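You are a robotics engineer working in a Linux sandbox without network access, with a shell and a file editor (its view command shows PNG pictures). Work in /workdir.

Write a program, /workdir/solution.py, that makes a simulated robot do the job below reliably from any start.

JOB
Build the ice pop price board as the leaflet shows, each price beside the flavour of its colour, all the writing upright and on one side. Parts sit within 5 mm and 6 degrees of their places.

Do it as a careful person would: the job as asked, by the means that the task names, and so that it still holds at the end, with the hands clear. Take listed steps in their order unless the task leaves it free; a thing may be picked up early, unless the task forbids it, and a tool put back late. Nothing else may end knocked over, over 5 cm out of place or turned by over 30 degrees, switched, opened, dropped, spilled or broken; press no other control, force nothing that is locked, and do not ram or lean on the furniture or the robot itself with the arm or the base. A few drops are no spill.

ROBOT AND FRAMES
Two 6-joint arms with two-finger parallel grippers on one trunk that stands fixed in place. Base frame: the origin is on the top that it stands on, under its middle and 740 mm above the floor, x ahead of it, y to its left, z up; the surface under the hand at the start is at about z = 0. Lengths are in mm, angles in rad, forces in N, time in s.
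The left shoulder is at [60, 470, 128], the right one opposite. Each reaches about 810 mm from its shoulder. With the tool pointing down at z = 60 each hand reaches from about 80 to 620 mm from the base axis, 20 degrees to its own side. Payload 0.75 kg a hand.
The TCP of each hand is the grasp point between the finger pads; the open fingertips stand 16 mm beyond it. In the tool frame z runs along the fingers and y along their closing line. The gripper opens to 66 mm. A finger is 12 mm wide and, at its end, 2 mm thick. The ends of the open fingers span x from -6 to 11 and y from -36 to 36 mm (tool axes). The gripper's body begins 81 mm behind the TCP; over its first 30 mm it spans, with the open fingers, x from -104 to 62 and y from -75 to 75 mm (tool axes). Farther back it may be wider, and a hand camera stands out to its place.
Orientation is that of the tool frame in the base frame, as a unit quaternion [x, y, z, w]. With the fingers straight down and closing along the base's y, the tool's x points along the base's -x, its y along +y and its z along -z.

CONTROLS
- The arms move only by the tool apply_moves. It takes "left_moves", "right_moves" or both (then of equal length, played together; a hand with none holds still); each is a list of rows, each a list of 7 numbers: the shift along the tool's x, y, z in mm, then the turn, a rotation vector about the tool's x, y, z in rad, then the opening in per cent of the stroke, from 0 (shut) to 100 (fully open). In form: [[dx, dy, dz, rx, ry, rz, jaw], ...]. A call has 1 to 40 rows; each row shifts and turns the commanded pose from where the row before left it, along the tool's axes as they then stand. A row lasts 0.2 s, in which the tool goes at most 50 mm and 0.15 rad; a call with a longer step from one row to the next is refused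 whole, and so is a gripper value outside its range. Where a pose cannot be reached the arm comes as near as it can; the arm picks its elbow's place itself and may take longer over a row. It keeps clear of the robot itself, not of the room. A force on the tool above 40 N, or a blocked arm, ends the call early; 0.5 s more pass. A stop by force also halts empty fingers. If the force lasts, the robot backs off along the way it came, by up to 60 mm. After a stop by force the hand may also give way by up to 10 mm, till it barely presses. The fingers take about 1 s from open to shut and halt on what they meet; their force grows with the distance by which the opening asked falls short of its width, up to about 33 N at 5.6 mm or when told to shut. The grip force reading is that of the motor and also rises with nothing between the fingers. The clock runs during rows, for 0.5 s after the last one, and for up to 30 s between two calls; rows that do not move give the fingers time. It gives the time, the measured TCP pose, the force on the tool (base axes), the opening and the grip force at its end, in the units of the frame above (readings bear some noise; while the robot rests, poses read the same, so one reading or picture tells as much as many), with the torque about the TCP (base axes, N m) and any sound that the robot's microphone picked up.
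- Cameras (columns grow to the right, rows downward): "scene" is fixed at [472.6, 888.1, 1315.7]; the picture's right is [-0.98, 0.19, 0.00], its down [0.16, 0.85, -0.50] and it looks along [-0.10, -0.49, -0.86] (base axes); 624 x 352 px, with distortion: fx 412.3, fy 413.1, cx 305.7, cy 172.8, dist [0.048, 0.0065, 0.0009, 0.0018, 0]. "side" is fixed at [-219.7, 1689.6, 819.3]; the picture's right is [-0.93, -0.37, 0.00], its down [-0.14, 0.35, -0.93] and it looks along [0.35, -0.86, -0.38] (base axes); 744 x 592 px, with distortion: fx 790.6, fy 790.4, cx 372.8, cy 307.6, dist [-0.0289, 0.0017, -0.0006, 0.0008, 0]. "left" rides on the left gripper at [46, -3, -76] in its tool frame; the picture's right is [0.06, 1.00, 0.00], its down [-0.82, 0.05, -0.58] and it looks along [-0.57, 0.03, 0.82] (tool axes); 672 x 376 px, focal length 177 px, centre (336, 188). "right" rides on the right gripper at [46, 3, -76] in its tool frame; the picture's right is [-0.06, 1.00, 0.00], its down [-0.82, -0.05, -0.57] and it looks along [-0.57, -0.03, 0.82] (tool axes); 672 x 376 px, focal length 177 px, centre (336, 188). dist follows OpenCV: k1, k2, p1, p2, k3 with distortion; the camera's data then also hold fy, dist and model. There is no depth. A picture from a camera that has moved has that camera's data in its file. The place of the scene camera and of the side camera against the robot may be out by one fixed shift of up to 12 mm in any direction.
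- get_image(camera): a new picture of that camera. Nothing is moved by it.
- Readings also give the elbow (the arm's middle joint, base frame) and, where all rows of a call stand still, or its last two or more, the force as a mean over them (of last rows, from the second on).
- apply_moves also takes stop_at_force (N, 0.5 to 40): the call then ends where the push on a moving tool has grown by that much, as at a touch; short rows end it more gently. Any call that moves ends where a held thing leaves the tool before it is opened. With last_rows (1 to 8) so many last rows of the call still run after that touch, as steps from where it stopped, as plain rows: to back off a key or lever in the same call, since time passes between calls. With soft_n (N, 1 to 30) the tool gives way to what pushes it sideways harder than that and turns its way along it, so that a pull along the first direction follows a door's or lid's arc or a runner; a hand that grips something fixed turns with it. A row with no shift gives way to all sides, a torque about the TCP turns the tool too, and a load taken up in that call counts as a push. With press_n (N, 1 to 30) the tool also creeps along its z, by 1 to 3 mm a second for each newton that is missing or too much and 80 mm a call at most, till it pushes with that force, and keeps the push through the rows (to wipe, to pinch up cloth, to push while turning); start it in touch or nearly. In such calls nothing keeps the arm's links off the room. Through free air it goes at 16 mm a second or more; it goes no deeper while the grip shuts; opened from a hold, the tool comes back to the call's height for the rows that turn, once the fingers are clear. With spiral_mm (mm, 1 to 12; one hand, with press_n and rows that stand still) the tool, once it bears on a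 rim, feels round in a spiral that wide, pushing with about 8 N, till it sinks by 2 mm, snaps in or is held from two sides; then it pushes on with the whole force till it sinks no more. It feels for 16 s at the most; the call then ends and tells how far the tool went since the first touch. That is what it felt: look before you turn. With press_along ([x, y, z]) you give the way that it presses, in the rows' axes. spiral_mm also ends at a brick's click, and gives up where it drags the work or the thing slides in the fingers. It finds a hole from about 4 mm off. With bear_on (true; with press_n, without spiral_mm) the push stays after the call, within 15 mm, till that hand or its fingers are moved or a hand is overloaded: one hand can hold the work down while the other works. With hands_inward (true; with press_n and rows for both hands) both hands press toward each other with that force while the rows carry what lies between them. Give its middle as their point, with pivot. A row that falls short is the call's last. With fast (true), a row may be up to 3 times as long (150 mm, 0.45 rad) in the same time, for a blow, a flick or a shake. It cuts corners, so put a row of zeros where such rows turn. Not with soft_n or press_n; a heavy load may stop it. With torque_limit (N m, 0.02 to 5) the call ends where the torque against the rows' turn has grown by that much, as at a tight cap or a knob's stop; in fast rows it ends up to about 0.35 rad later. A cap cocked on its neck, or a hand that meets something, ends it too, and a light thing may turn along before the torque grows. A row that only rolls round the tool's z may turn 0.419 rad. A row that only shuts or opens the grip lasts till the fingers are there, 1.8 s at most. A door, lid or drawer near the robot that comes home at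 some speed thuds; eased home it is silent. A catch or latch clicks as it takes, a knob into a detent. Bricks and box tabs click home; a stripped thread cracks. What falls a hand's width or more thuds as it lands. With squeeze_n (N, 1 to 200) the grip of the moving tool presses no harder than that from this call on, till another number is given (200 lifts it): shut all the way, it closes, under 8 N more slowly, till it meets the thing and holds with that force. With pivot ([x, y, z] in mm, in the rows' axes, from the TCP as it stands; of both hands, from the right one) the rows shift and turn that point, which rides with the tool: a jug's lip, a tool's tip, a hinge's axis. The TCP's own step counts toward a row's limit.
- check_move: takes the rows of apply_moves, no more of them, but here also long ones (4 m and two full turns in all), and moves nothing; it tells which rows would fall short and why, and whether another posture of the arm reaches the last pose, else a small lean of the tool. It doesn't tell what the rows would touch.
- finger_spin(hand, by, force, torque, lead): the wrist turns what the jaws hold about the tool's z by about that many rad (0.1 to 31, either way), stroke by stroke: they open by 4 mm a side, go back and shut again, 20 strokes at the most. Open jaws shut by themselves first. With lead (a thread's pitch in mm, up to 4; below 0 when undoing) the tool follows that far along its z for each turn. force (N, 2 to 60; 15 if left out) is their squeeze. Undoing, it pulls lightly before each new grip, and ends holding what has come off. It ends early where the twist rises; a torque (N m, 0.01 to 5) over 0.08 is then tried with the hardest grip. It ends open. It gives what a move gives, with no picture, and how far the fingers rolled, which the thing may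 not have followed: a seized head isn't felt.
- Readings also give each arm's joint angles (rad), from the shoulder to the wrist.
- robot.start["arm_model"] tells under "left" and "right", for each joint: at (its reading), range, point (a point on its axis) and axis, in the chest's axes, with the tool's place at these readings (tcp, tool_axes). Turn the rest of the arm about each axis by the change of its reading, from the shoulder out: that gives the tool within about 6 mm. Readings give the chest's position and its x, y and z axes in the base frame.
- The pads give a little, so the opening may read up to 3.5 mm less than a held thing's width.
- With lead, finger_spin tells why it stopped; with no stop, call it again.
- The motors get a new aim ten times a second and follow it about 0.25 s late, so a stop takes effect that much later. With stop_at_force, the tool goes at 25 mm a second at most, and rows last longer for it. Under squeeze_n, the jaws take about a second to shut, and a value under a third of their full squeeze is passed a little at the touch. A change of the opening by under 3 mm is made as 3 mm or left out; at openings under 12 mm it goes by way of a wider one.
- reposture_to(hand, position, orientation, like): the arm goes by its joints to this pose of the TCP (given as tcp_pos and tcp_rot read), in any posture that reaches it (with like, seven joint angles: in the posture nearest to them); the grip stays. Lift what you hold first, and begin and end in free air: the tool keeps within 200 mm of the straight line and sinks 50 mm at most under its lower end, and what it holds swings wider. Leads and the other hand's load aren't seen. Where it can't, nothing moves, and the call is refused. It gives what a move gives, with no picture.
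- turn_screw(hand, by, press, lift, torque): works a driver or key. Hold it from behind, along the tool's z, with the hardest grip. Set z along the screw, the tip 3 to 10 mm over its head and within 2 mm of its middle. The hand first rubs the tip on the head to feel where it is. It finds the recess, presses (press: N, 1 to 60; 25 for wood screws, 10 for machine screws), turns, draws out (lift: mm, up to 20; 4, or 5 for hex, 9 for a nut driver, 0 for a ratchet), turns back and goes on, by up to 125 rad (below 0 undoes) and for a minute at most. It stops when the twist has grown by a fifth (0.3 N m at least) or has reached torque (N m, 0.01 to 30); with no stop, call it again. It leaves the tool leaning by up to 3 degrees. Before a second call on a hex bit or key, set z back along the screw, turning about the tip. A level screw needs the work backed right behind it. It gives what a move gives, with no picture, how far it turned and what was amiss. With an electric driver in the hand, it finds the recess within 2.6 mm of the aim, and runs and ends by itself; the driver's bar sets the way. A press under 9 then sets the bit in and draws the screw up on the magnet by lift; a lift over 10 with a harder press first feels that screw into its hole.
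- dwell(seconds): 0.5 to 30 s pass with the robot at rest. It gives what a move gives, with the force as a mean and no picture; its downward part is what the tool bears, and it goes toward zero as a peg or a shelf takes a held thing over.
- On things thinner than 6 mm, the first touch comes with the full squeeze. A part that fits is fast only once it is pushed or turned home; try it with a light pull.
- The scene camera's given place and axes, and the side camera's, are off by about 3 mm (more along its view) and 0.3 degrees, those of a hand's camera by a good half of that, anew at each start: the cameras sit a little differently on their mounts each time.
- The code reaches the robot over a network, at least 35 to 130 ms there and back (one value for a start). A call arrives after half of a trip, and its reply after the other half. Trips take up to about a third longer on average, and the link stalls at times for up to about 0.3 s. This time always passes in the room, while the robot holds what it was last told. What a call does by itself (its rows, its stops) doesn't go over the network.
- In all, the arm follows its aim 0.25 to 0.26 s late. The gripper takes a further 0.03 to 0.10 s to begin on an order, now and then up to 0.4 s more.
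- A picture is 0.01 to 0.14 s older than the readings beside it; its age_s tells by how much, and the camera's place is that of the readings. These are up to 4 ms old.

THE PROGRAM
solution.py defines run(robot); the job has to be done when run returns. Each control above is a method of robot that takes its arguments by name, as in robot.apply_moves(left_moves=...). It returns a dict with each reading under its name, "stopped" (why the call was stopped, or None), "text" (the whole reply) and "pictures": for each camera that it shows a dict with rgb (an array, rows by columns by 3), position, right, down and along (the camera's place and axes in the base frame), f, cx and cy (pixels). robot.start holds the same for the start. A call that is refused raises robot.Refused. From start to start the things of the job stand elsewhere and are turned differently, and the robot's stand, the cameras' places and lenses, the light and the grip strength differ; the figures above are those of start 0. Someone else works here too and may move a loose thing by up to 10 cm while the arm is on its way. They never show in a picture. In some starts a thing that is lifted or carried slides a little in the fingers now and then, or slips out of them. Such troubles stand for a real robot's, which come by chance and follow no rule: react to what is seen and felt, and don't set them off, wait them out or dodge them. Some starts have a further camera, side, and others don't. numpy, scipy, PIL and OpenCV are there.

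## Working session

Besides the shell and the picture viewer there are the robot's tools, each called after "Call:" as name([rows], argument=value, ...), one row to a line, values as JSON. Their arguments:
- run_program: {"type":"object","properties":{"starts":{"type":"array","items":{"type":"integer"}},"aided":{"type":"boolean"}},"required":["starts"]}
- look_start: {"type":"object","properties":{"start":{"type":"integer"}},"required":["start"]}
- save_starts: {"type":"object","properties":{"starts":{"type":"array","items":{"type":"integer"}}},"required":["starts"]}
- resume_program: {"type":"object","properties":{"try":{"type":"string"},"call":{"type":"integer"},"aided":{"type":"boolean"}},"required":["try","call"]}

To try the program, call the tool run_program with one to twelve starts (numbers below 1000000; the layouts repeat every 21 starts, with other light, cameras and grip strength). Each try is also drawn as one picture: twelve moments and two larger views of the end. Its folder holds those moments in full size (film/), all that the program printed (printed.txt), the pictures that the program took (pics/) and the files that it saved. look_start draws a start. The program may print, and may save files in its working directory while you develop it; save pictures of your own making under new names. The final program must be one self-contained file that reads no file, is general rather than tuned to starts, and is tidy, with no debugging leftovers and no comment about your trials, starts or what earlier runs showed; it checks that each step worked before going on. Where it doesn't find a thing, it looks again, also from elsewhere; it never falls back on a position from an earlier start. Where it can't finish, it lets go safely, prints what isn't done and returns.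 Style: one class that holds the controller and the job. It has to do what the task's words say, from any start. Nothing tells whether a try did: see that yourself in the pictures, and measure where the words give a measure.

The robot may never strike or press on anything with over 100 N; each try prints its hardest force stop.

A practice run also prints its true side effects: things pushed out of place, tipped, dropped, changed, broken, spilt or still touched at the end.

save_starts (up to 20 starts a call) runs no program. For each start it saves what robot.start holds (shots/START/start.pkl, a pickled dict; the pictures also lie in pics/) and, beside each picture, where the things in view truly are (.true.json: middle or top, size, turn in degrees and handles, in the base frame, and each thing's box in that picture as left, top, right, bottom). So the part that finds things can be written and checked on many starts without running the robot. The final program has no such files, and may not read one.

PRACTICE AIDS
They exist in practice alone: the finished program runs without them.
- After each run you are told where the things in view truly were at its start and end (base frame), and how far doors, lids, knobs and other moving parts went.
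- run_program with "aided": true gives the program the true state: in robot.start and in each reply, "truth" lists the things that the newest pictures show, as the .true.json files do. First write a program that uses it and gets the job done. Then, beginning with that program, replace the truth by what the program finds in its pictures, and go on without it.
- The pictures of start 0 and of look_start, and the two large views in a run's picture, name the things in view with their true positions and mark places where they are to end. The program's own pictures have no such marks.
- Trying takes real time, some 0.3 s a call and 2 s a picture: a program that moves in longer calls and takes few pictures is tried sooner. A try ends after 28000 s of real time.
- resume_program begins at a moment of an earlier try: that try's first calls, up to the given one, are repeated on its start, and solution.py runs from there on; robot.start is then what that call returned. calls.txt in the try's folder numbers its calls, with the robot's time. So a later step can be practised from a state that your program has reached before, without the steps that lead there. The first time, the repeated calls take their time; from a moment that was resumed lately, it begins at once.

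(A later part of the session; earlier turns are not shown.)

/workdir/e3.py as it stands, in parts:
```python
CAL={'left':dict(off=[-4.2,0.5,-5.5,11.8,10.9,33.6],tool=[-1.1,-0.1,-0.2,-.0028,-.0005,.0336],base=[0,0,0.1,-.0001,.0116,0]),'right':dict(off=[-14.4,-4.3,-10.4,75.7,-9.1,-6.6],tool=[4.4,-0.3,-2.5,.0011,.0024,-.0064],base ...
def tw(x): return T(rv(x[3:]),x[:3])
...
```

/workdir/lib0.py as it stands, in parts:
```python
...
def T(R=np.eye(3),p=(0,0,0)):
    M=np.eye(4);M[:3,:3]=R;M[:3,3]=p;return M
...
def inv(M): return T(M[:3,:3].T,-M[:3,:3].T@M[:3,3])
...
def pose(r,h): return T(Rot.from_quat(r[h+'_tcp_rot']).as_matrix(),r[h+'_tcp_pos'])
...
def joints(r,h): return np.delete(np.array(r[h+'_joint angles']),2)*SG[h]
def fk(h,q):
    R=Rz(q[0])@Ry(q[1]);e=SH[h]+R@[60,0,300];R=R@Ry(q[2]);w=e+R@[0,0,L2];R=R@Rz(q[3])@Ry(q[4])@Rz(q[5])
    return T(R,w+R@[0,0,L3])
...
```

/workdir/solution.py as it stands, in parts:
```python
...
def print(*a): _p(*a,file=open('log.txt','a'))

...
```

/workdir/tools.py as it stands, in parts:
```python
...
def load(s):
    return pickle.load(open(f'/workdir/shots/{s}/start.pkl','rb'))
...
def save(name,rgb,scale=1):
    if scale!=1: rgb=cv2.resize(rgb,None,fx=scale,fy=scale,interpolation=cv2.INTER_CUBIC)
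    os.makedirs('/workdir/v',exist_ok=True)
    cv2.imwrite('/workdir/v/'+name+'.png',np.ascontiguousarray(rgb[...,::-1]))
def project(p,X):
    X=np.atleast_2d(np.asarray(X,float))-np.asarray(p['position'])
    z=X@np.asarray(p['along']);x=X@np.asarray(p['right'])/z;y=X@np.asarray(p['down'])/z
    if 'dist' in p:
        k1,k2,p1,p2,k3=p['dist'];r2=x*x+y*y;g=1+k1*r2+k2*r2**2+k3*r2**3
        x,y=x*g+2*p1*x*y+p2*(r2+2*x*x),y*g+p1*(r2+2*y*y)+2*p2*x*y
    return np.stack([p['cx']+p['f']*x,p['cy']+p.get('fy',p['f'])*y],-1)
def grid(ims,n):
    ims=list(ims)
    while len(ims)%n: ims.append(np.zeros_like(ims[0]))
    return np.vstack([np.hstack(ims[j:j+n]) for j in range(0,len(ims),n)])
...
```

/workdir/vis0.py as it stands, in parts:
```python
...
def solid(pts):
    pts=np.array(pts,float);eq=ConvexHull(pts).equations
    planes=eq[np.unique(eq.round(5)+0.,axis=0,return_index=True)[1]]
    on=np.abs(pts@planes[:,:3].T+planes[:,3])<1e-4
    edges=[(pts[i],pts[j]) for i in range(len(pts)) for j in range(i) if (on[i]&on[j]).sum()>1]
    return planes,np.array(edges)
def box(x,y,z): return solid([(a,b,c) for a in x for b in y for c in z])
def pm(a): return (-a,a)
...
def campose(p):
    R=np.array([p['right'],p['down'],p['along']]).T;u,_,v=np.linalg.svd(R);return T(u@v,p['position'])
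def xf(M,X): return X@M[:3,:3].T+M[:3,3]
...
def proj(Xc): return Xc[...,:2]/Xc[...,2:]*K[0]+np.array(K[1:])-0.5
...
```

View /workdir/v/a.png

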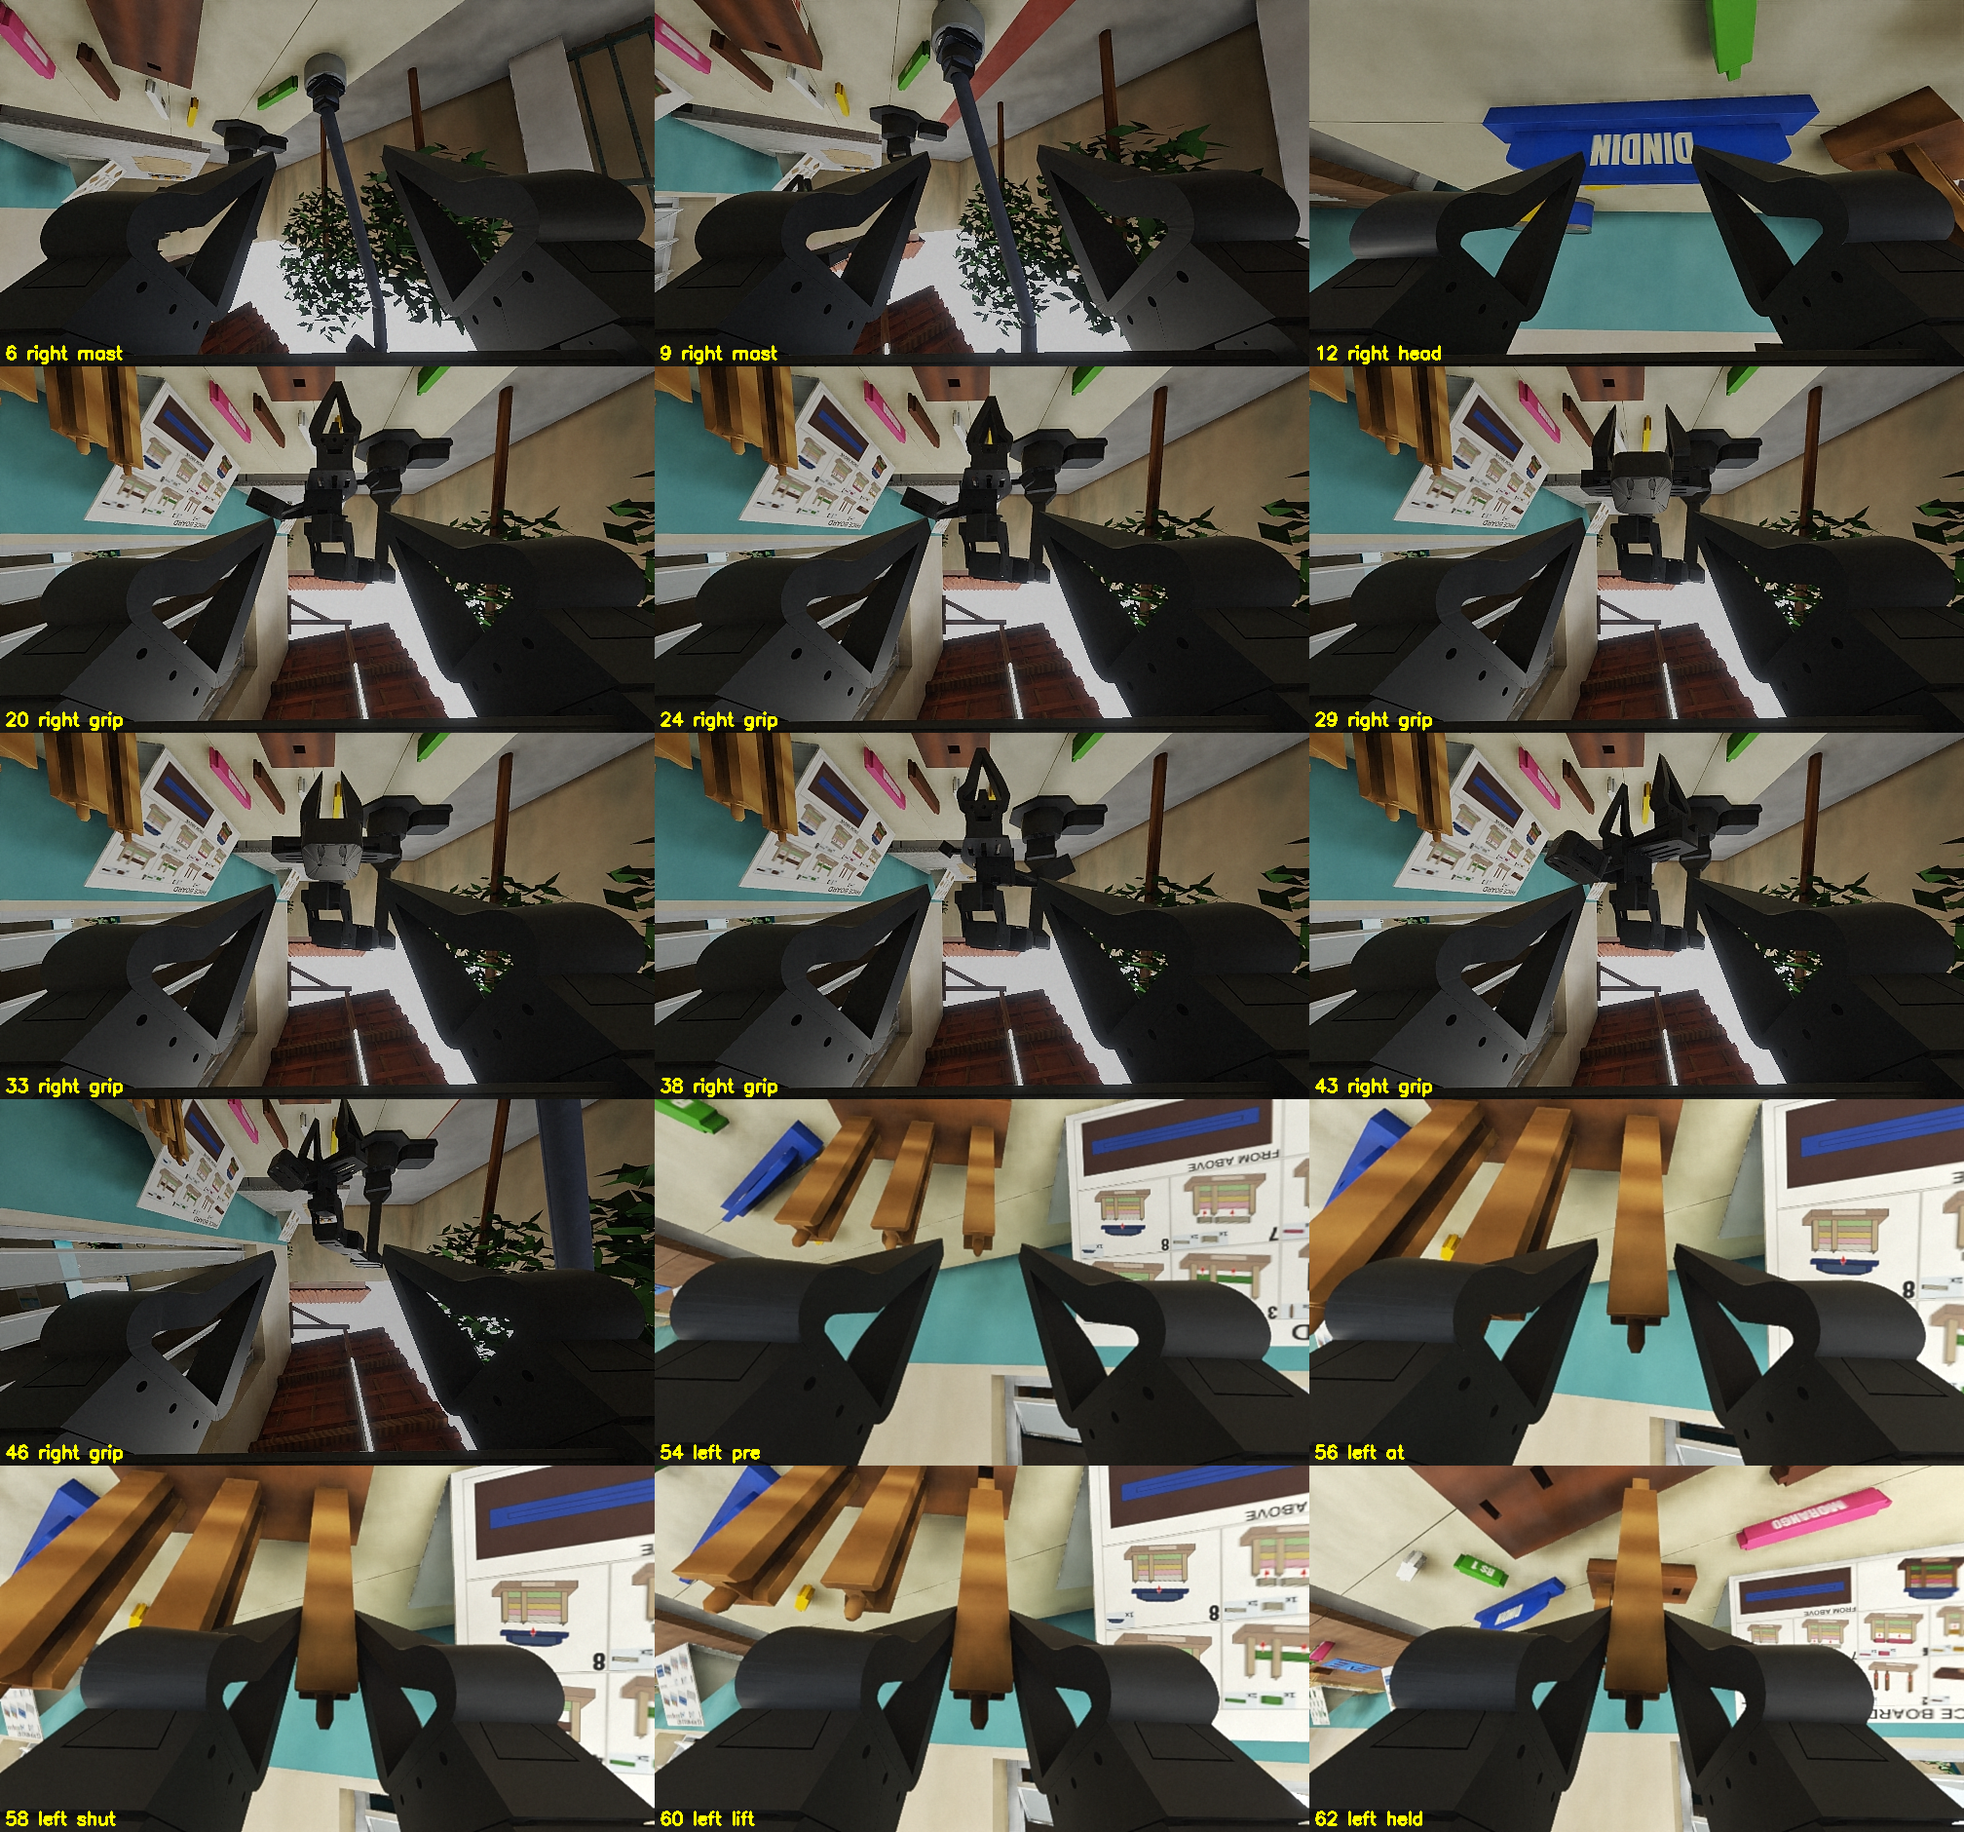

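View /workdir/v/b.png

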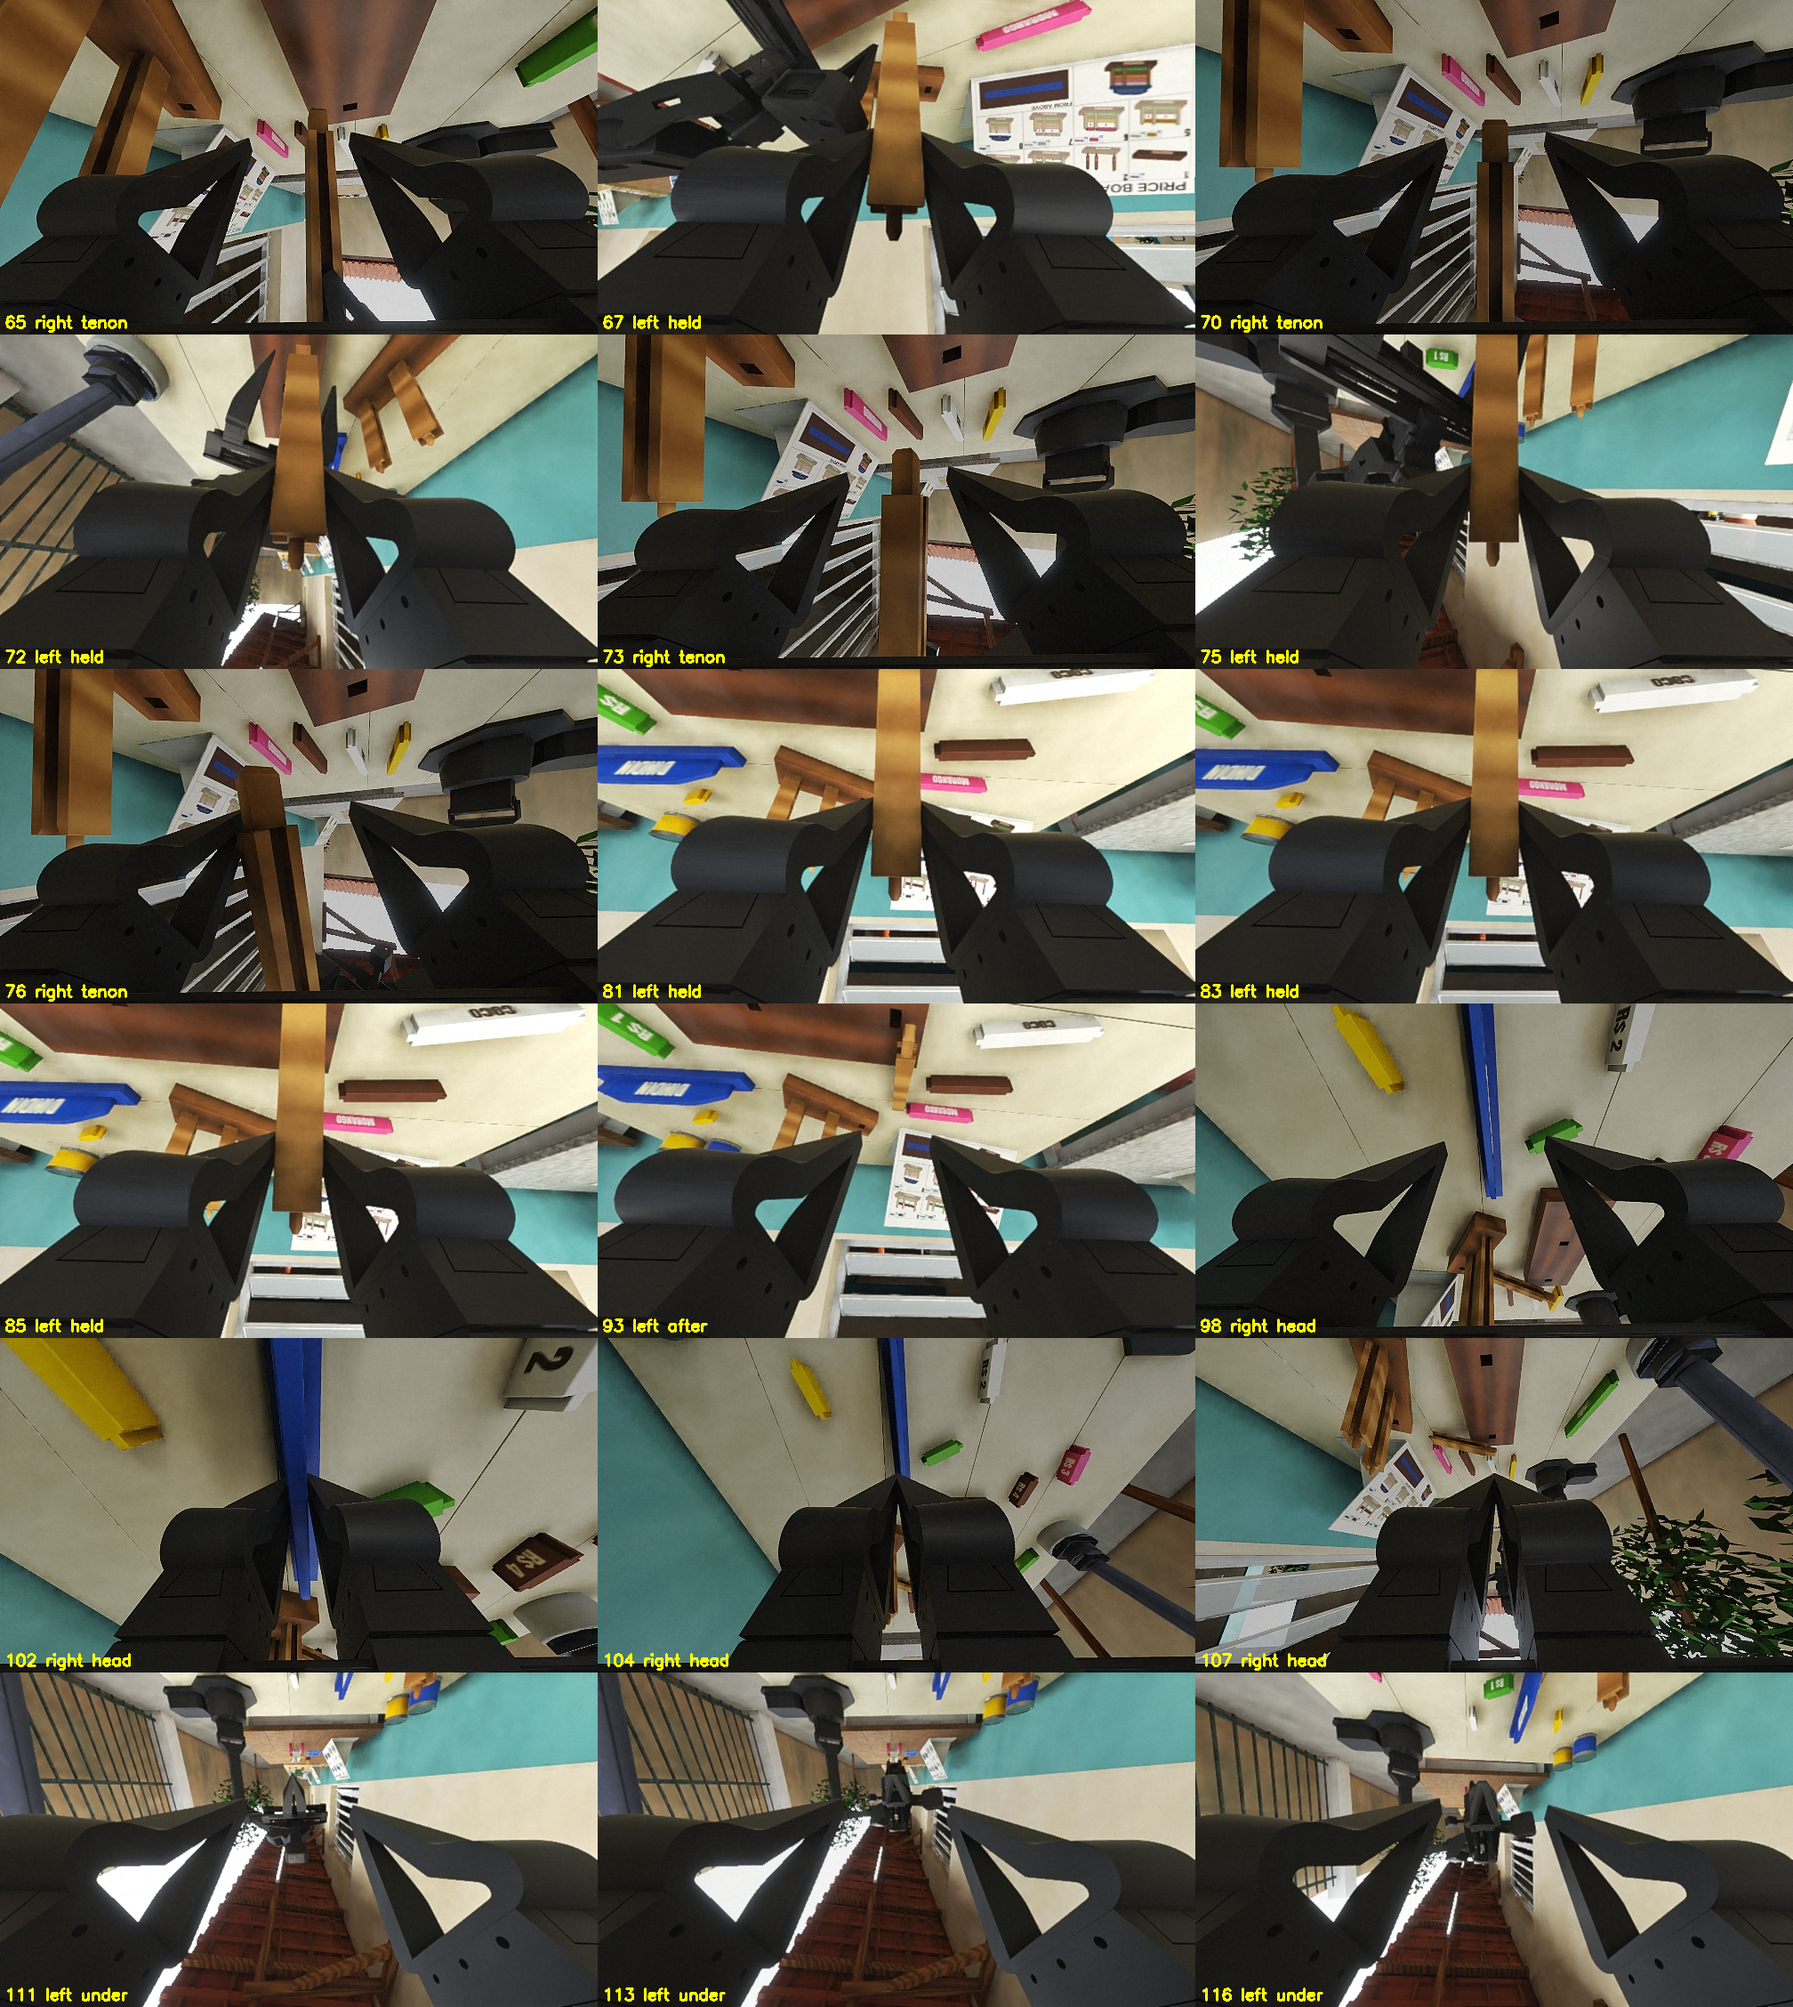

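```bash
cd /workdir; python3 -c "
from tools import *
for run in ('003_start4','003_start1','004_start1'):
  L=pickle.load(open(f'runs/{run}/log.pkl','rb'))
  for i,d in enumerate(L):
    if d.get('stopped'): print(run,i,d['stopped'])
    ex=[k for k in d if k not in L[1] and k not in('taken',) and 'allow' not in k]
    if ex: print(run,i,{k:d[k] for k in ex})
print(L[0]['text'][-400:])
for i in (0,1,2,3,99,100,101,103): print(i,L[i]['time'],L[i]['right_tcp_pos'],L[i]['left_tcp_pos'],L[i]['right_finger_gap'],L[i]['right_gripper_force'],L[i]['right_contact_force'])
for i in (57,59,61,74):print(i,L[i]['left_finger_gap'],L[i]['left_gripper_force'])
def cr(i,x,y,w=160,h=160,k=4,g=.55):
    im=list(L[i]['pictures'].values())[0]['rgb'][y:y+h,x:x+w]
    im=(255*(im/255.)**g).astype(np.uint8)
    return cv2.resize(im,None,fx=k,fy=k,interpolation=cv2.INTER_CUBIC)
save('a',grid([cr(76,230,80),cr(70,260,100),cr(73,260,100),cr(20,240,5),cr(33,260,20),cr(38,270,5)],3))
" | cut -c1-260
```

```text
003_start4 3 {'left_mean force': [-2.02, 2.26, -1.3], 'right_mean force': [1.89, -0.76, 1.65]}
003_start4 5 {'left_mean force': [-2.0, 2.22, -1.47], 'right_mean force': [1.87, -0.82, 1.69]}
003_start4 7 {'left_mean force': [-2.0, 1.74, -1.16], 'right_mean force': [1.83, -0.64, 1.76]}
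003_start4 9 {'left_mean force': [-0.93, 1.19, -1.1], 'right_mean force': [1.87, -0.78, 1.86]}
003_start4 11 {'left_mean force': [-1.15, 1.68, -1.4], 'right_mean force': [1.86, -0.74, 1.73]}
003_start4 13 {'left_mean force': [-1.92, 1.7, -1.49], 'right_mean force': [1.7, -0.69, 1.92]}
003_start4 15 {'left_mean force': [-1.81, 1.53, -1.28], 'right_mean force': [1.81, -0.53, 1.55]}
003_start4 17 {'left_mean force': [-1.7, 1.8, -0.94], 'right_mean force': [1.63, -0.76, 1.41]}
003_start4 167 {'left_mean force': [1.55, -1.23, 1.92], 'right_mean force': [-1.87, -1.89, -1.05]}
003_start4 169 {'left_mean force': [1.46, -0.86, 1.93], 'right_mean force': [-1.93, -1.72, -0.7]}
003_start4 171 {'left_mean force': [1.5, -0.99, 2.08], 'right_mean force': [-1.65, -1.43, -0.75]}
003_start4 173 {'left_mean force': [1.54, -0.97, 1.6], 'right_mean force': [-1.51, -1.46, -0.69]}
003_start4 175 {'left_mean force': [1.64, -1.06, 1.97], 'right_mean force': [-1.7, -1.76, -0.95]}
003_start4 177 {'left_mean force': [1.57, -1.04, 2.07], 'right_mean force': [-1.63, -1.7, -0.78]}
003_start4 179 {'left_mean force': [1.47, -0.94, 1.72], 'right_mean force': [-1.51, -1.43, -0.88]}
003_start4 181 {'left_mean force': [1.45, -0.87, 1.77], 'right_mean force': [-1.86, -1.8, -0.89]}
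003_start1 3 {'left_mean force': [-2.03, 2.33, -1.38], 'right_mean force': [1.88, 0.83, 1.92]}
003_start1 5 {'left_mean force': [-2.19, 2.45, -1.64], 'right_mean force': [1.64, 0.68, 1.62]}
003_start1 7 {'left_mean force': [-0.57, 1.16, -0.9], 'right_mean force': [1.97, 0.69, 1.91]}
003_start1 9 {'left_mean force': [-0.69, 0.98, -0.59], 'right_mean force': [2.01, 0.75, 1.75]}
003_start1 11 {'left_mean force': [-1.24, 1.5, -1.39], 'right_mean force': [1.88, 0.64, 2.0]}
003_start1 13 {'left_mean force': [-1.78, 1.73, -1.45], 'right_mean force': [1.98, 0.84, 1.77]}
003_start1 15 {'left_mean force': [-2.1, 1.92, -1.43], 'right_mean force': [1.88, 0.66, 1.71]}
003_start1 17 {'left_mean force': [-1.92, 1.63, -1.48], 'right_mean force': [2.07, 0.5, 1.96]}
003_start1 167 {'left_mean force': [1.83, -0.87, 1.83], 'right_mean force': [-2.06, -1.94, -1.32]}
003_start1 169 {'left_mean force': [2.15, -0.98, 2.14], 'right_mean force': [-2.08, -1.6, -1.69]}
003_start1 171 {'left_mean force': [1.82, -0.96, 1.84], 'right_mean force': [-2.41, -1.79, -1.52]}
003_start1 173 {'left_mean force': [1.96, -0.81, 1.88], 'right_mean force': [-0.99, -1.08, -1.13]}
003_start1 175 {'left_mean force': [1.92, -0.88, 1.9], 'right_mean force': [-1.1, -1.2, -1.17]}
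003_start1 177 {'left_mean force': [2.0, -0.78, 1.94], 'right_mean force': [-1.86, -1.51, -1.41]}
003_start1 179 {'left_mean force': [1.86, -0.8, 1.88], 'right_mean force': [-2.37, -2.03, -1.41]}
003_start1 181 {'left_mean force': [1.84, -0.88, 1.76], 'right_mean force': [-1.77, -1.98, -1.18]}
004_start1 84 stopped in row 5 (left hand): the force on the tool changed by as much as was asked; the commanded pose now lies on the row's line, as far along as the tool got
004_start1 84 {'stopped in row 5 (left hand)': "the force on the tool changed by as much as was asked; the commanded pose now lies on the row's line, as far along as the tool got"}
004_start1 88 stopped in row 3 (left hand): it sank and bears again, or is held from two sides; the commanded pose is now the measured one
004_start1 88 {'the left tool went since the first touch': [6.1, 2.0, -5.6], 'stopped in row 3 (left hand)': 'it sank and bears again, or is held from two sides; the commanded pose is now the measured one'}
004_start1 103 stopped in row 13 (right hand): the held thing left the tool; the commanded pose is now the measured one
004_start1 103 {'heard': 'thud', 'stopped in row 13 (right hand)': 'the held thing left the tool; the commanded pose is now the measured one'}
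ght_tcp_pos: [336.7, -102.0, 241.1]
right_tcp_rot: [-0.004, 1.0, -0.01, -0.007]
right_contact_force: [1.0, 0.1, 0.7]
right_torque: [-0.01, 0.02, 0.03]
right_finger_gap: 66.0
right_gripper_force: 0.0
right_joint angles: [0.927, 0.398, 0.0, 0.974, 0.0, 1.792, 0.918]
right_elbow: [163.3, -333.2, 381.8]
chest position: [-0.0, -0.1, 127.9]
chest axes: [[1.0, 0.0, 0.0], [0.0, 1.0, 0.0], [0.0, 0.0, 1.0]]
0 1.2 [336.7, -102.0, 241.1] [281.4, 296.7, 285.5] 66.0 0.0 [1.0, 0.1, 0.7]
1 2.0 [336.7, -102.0, 241.1] [281.0, 297.0, 285.2] 66.0 0.0 [0.5, 0.6, 0.6]
2 3.5 [281.0, -297.3, 285.3] [281.0, 297.0, 285.2] 66.0 0.0 [1.7, 1.6, 2.1]
3 4.2 [280.7, -297.5, 284.9] [281.0, 297.0, 285.2] 66.0 0.1 [2.0, 1.9, 3.5]
99 143.3 [449.4, -273.3, 146.6] [280.3, 300.2, 279.3] 40.0 0.1 [-4.6, -0.5, -0.8]
100 145.3 [453.1, -272.1, 53.1] [280.3, 300.2, 279.3] 40.0 0.1 [0.0, -0.3, 1.4]
101 147.3 [453.1, -272.1, 52.3] [280.3, 300.2, 279.3] 7.4 33.0 [0.5, 1.0, -0.2]
103 151.1 [453.1, -271.5, 232.5] [280.5, 300.3, 279.3] 0.0 25.7 [2.4, 1.0, 0.6]
57 25.1 33.7
59 25.1 32.7
61 25.1 33.1
74 25.2 32.7
```

View /workdir/v/a.png

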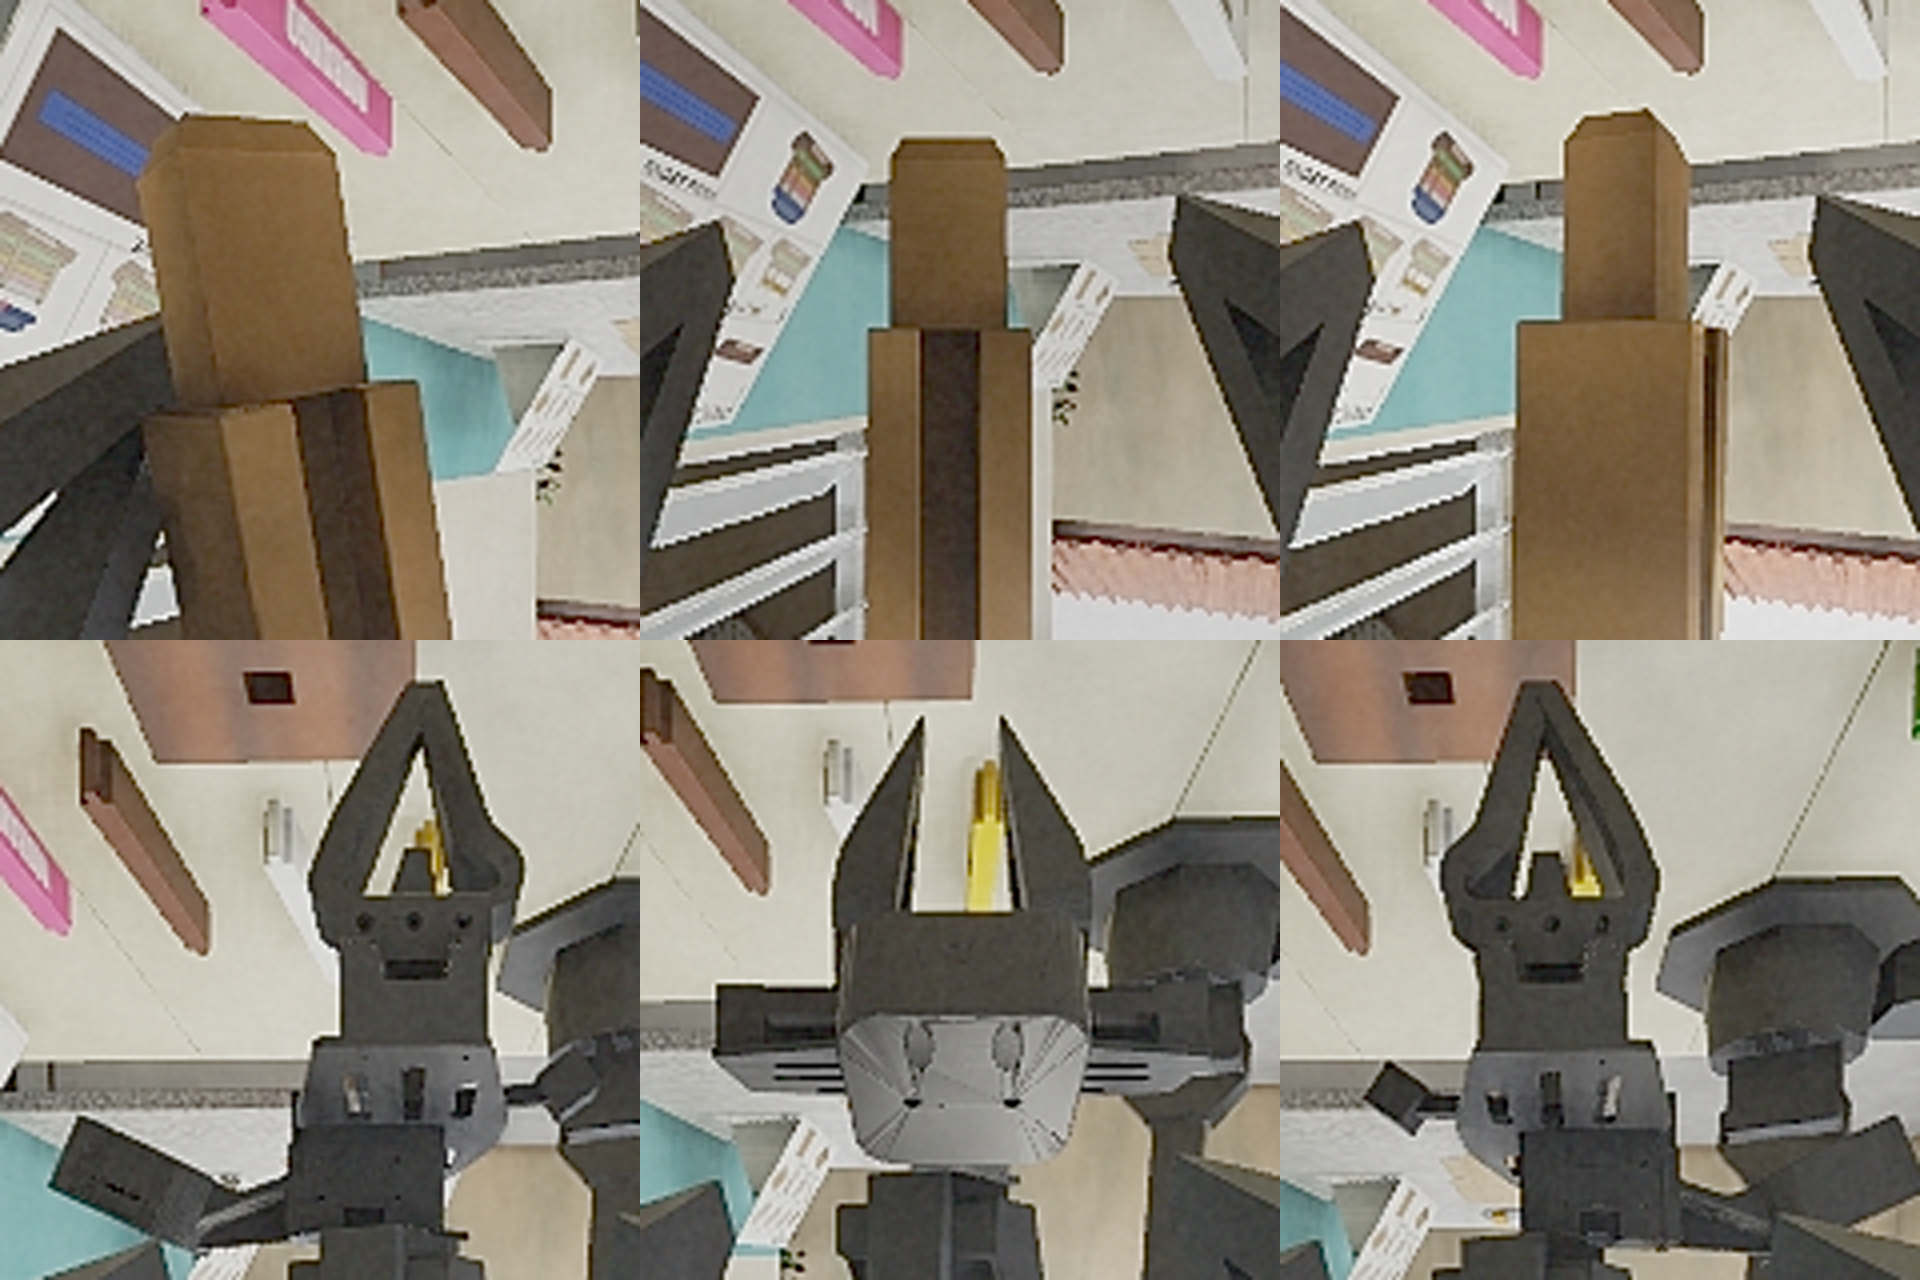

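```bash
cd /workdir; cat > a5.py <<'E'
from tools import *
from vis0 import *
exec(open('e3.py').read().split('def run')[0])
def true(h,r):
    c=CAL[h];B=T(np.eye(3),[300,0,0])@tw(c['base'])@T(np.eye(3),[-300,0,0])
    return B@fk(h,joints(r,h)+np.array(c['off'])/1000)@tw(c['tool'])
L=pickle.load(open('runs/004_start1/log.pkl','rb'))
def grip(g):
    S=[]
    for s in(1,-1):
        S.append(solid([(x,s*(g/2+y),z) for z,xs,ys in((16,(-4,6),(0,2)),(-40,(-24,28),(0,23)),(-54,(-20,24),(0,23))) for x in xs for y in ys]))
        S.append(box((-17,21),(s*g/2,s*(g/2+23)),(-82,-54)))
    S+=[box((-20,26),pm(75),(-104,-81)),box((-20,22),pm(32),(-142,-104)),box((40,62),pm(11),(-98,-73)),box((-104,-58),pm(23),(-135,-80)),box((-62,-20),pm(12),(-140,-118)),box(pm(24),pm(28),(-225,-142))]
    return S
ims=[]
for i in(20,29,33,38,43,46):
    r=L[i-1];p=L[i]['pictures']['right'];C=true('right',r)@inv(pose(r,'right'))@campose(p);H=true('left',r)
    k=4;im=cv2.resize((255*(p['rgb']/255.)**.5).astype(np.uint8),None,fx=k,fy=k,interpolation=cv2.INTER_CUBIC)
    for _,E in grip(r['left_finger_gap']):
        for a,b in (proj(xf(inv(C)@H,E))+.5)*k: cv2.line(im,tuple(a.astype(int)),tuple(b.astype(int)),(255,0,0),1)
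    ims.append(im[:230*k,250*k:410*k])
save('a',grid(ims,3))
ims=[]
for s,c in((0,'side'),(3,'scene'),(7,'scene'),(13,'scene'),(10,'scene'),(3,'side')):
    p=load(s)['pictures'][c];im=p['rgb'].copy()
    for a,b,r in(((0,0,0),(0,0,50),45),((0,0,50),(-5,0,100),36),((-5,0,100),(-160,0,600),16),((-160,0,600),(-100,0,820),22)):
        for t in np.linspace(0,1,8):
            X=np.array(a)+t*(np.array(b)-a);u=project(p,X)[0];cv2.circle(im,tuple(u.astype(int)),int(r*p['f']/((X-p['position'])@p['along'])),(255,0,0))
    ims.append(cv2.copyMakeBorder(im,0,592-im.shape[0],0,744-im.shape[1],0)[:450,100:])
save('b',grid(ims,3))
E
python3 a5.py
```

```text
(no output)
```

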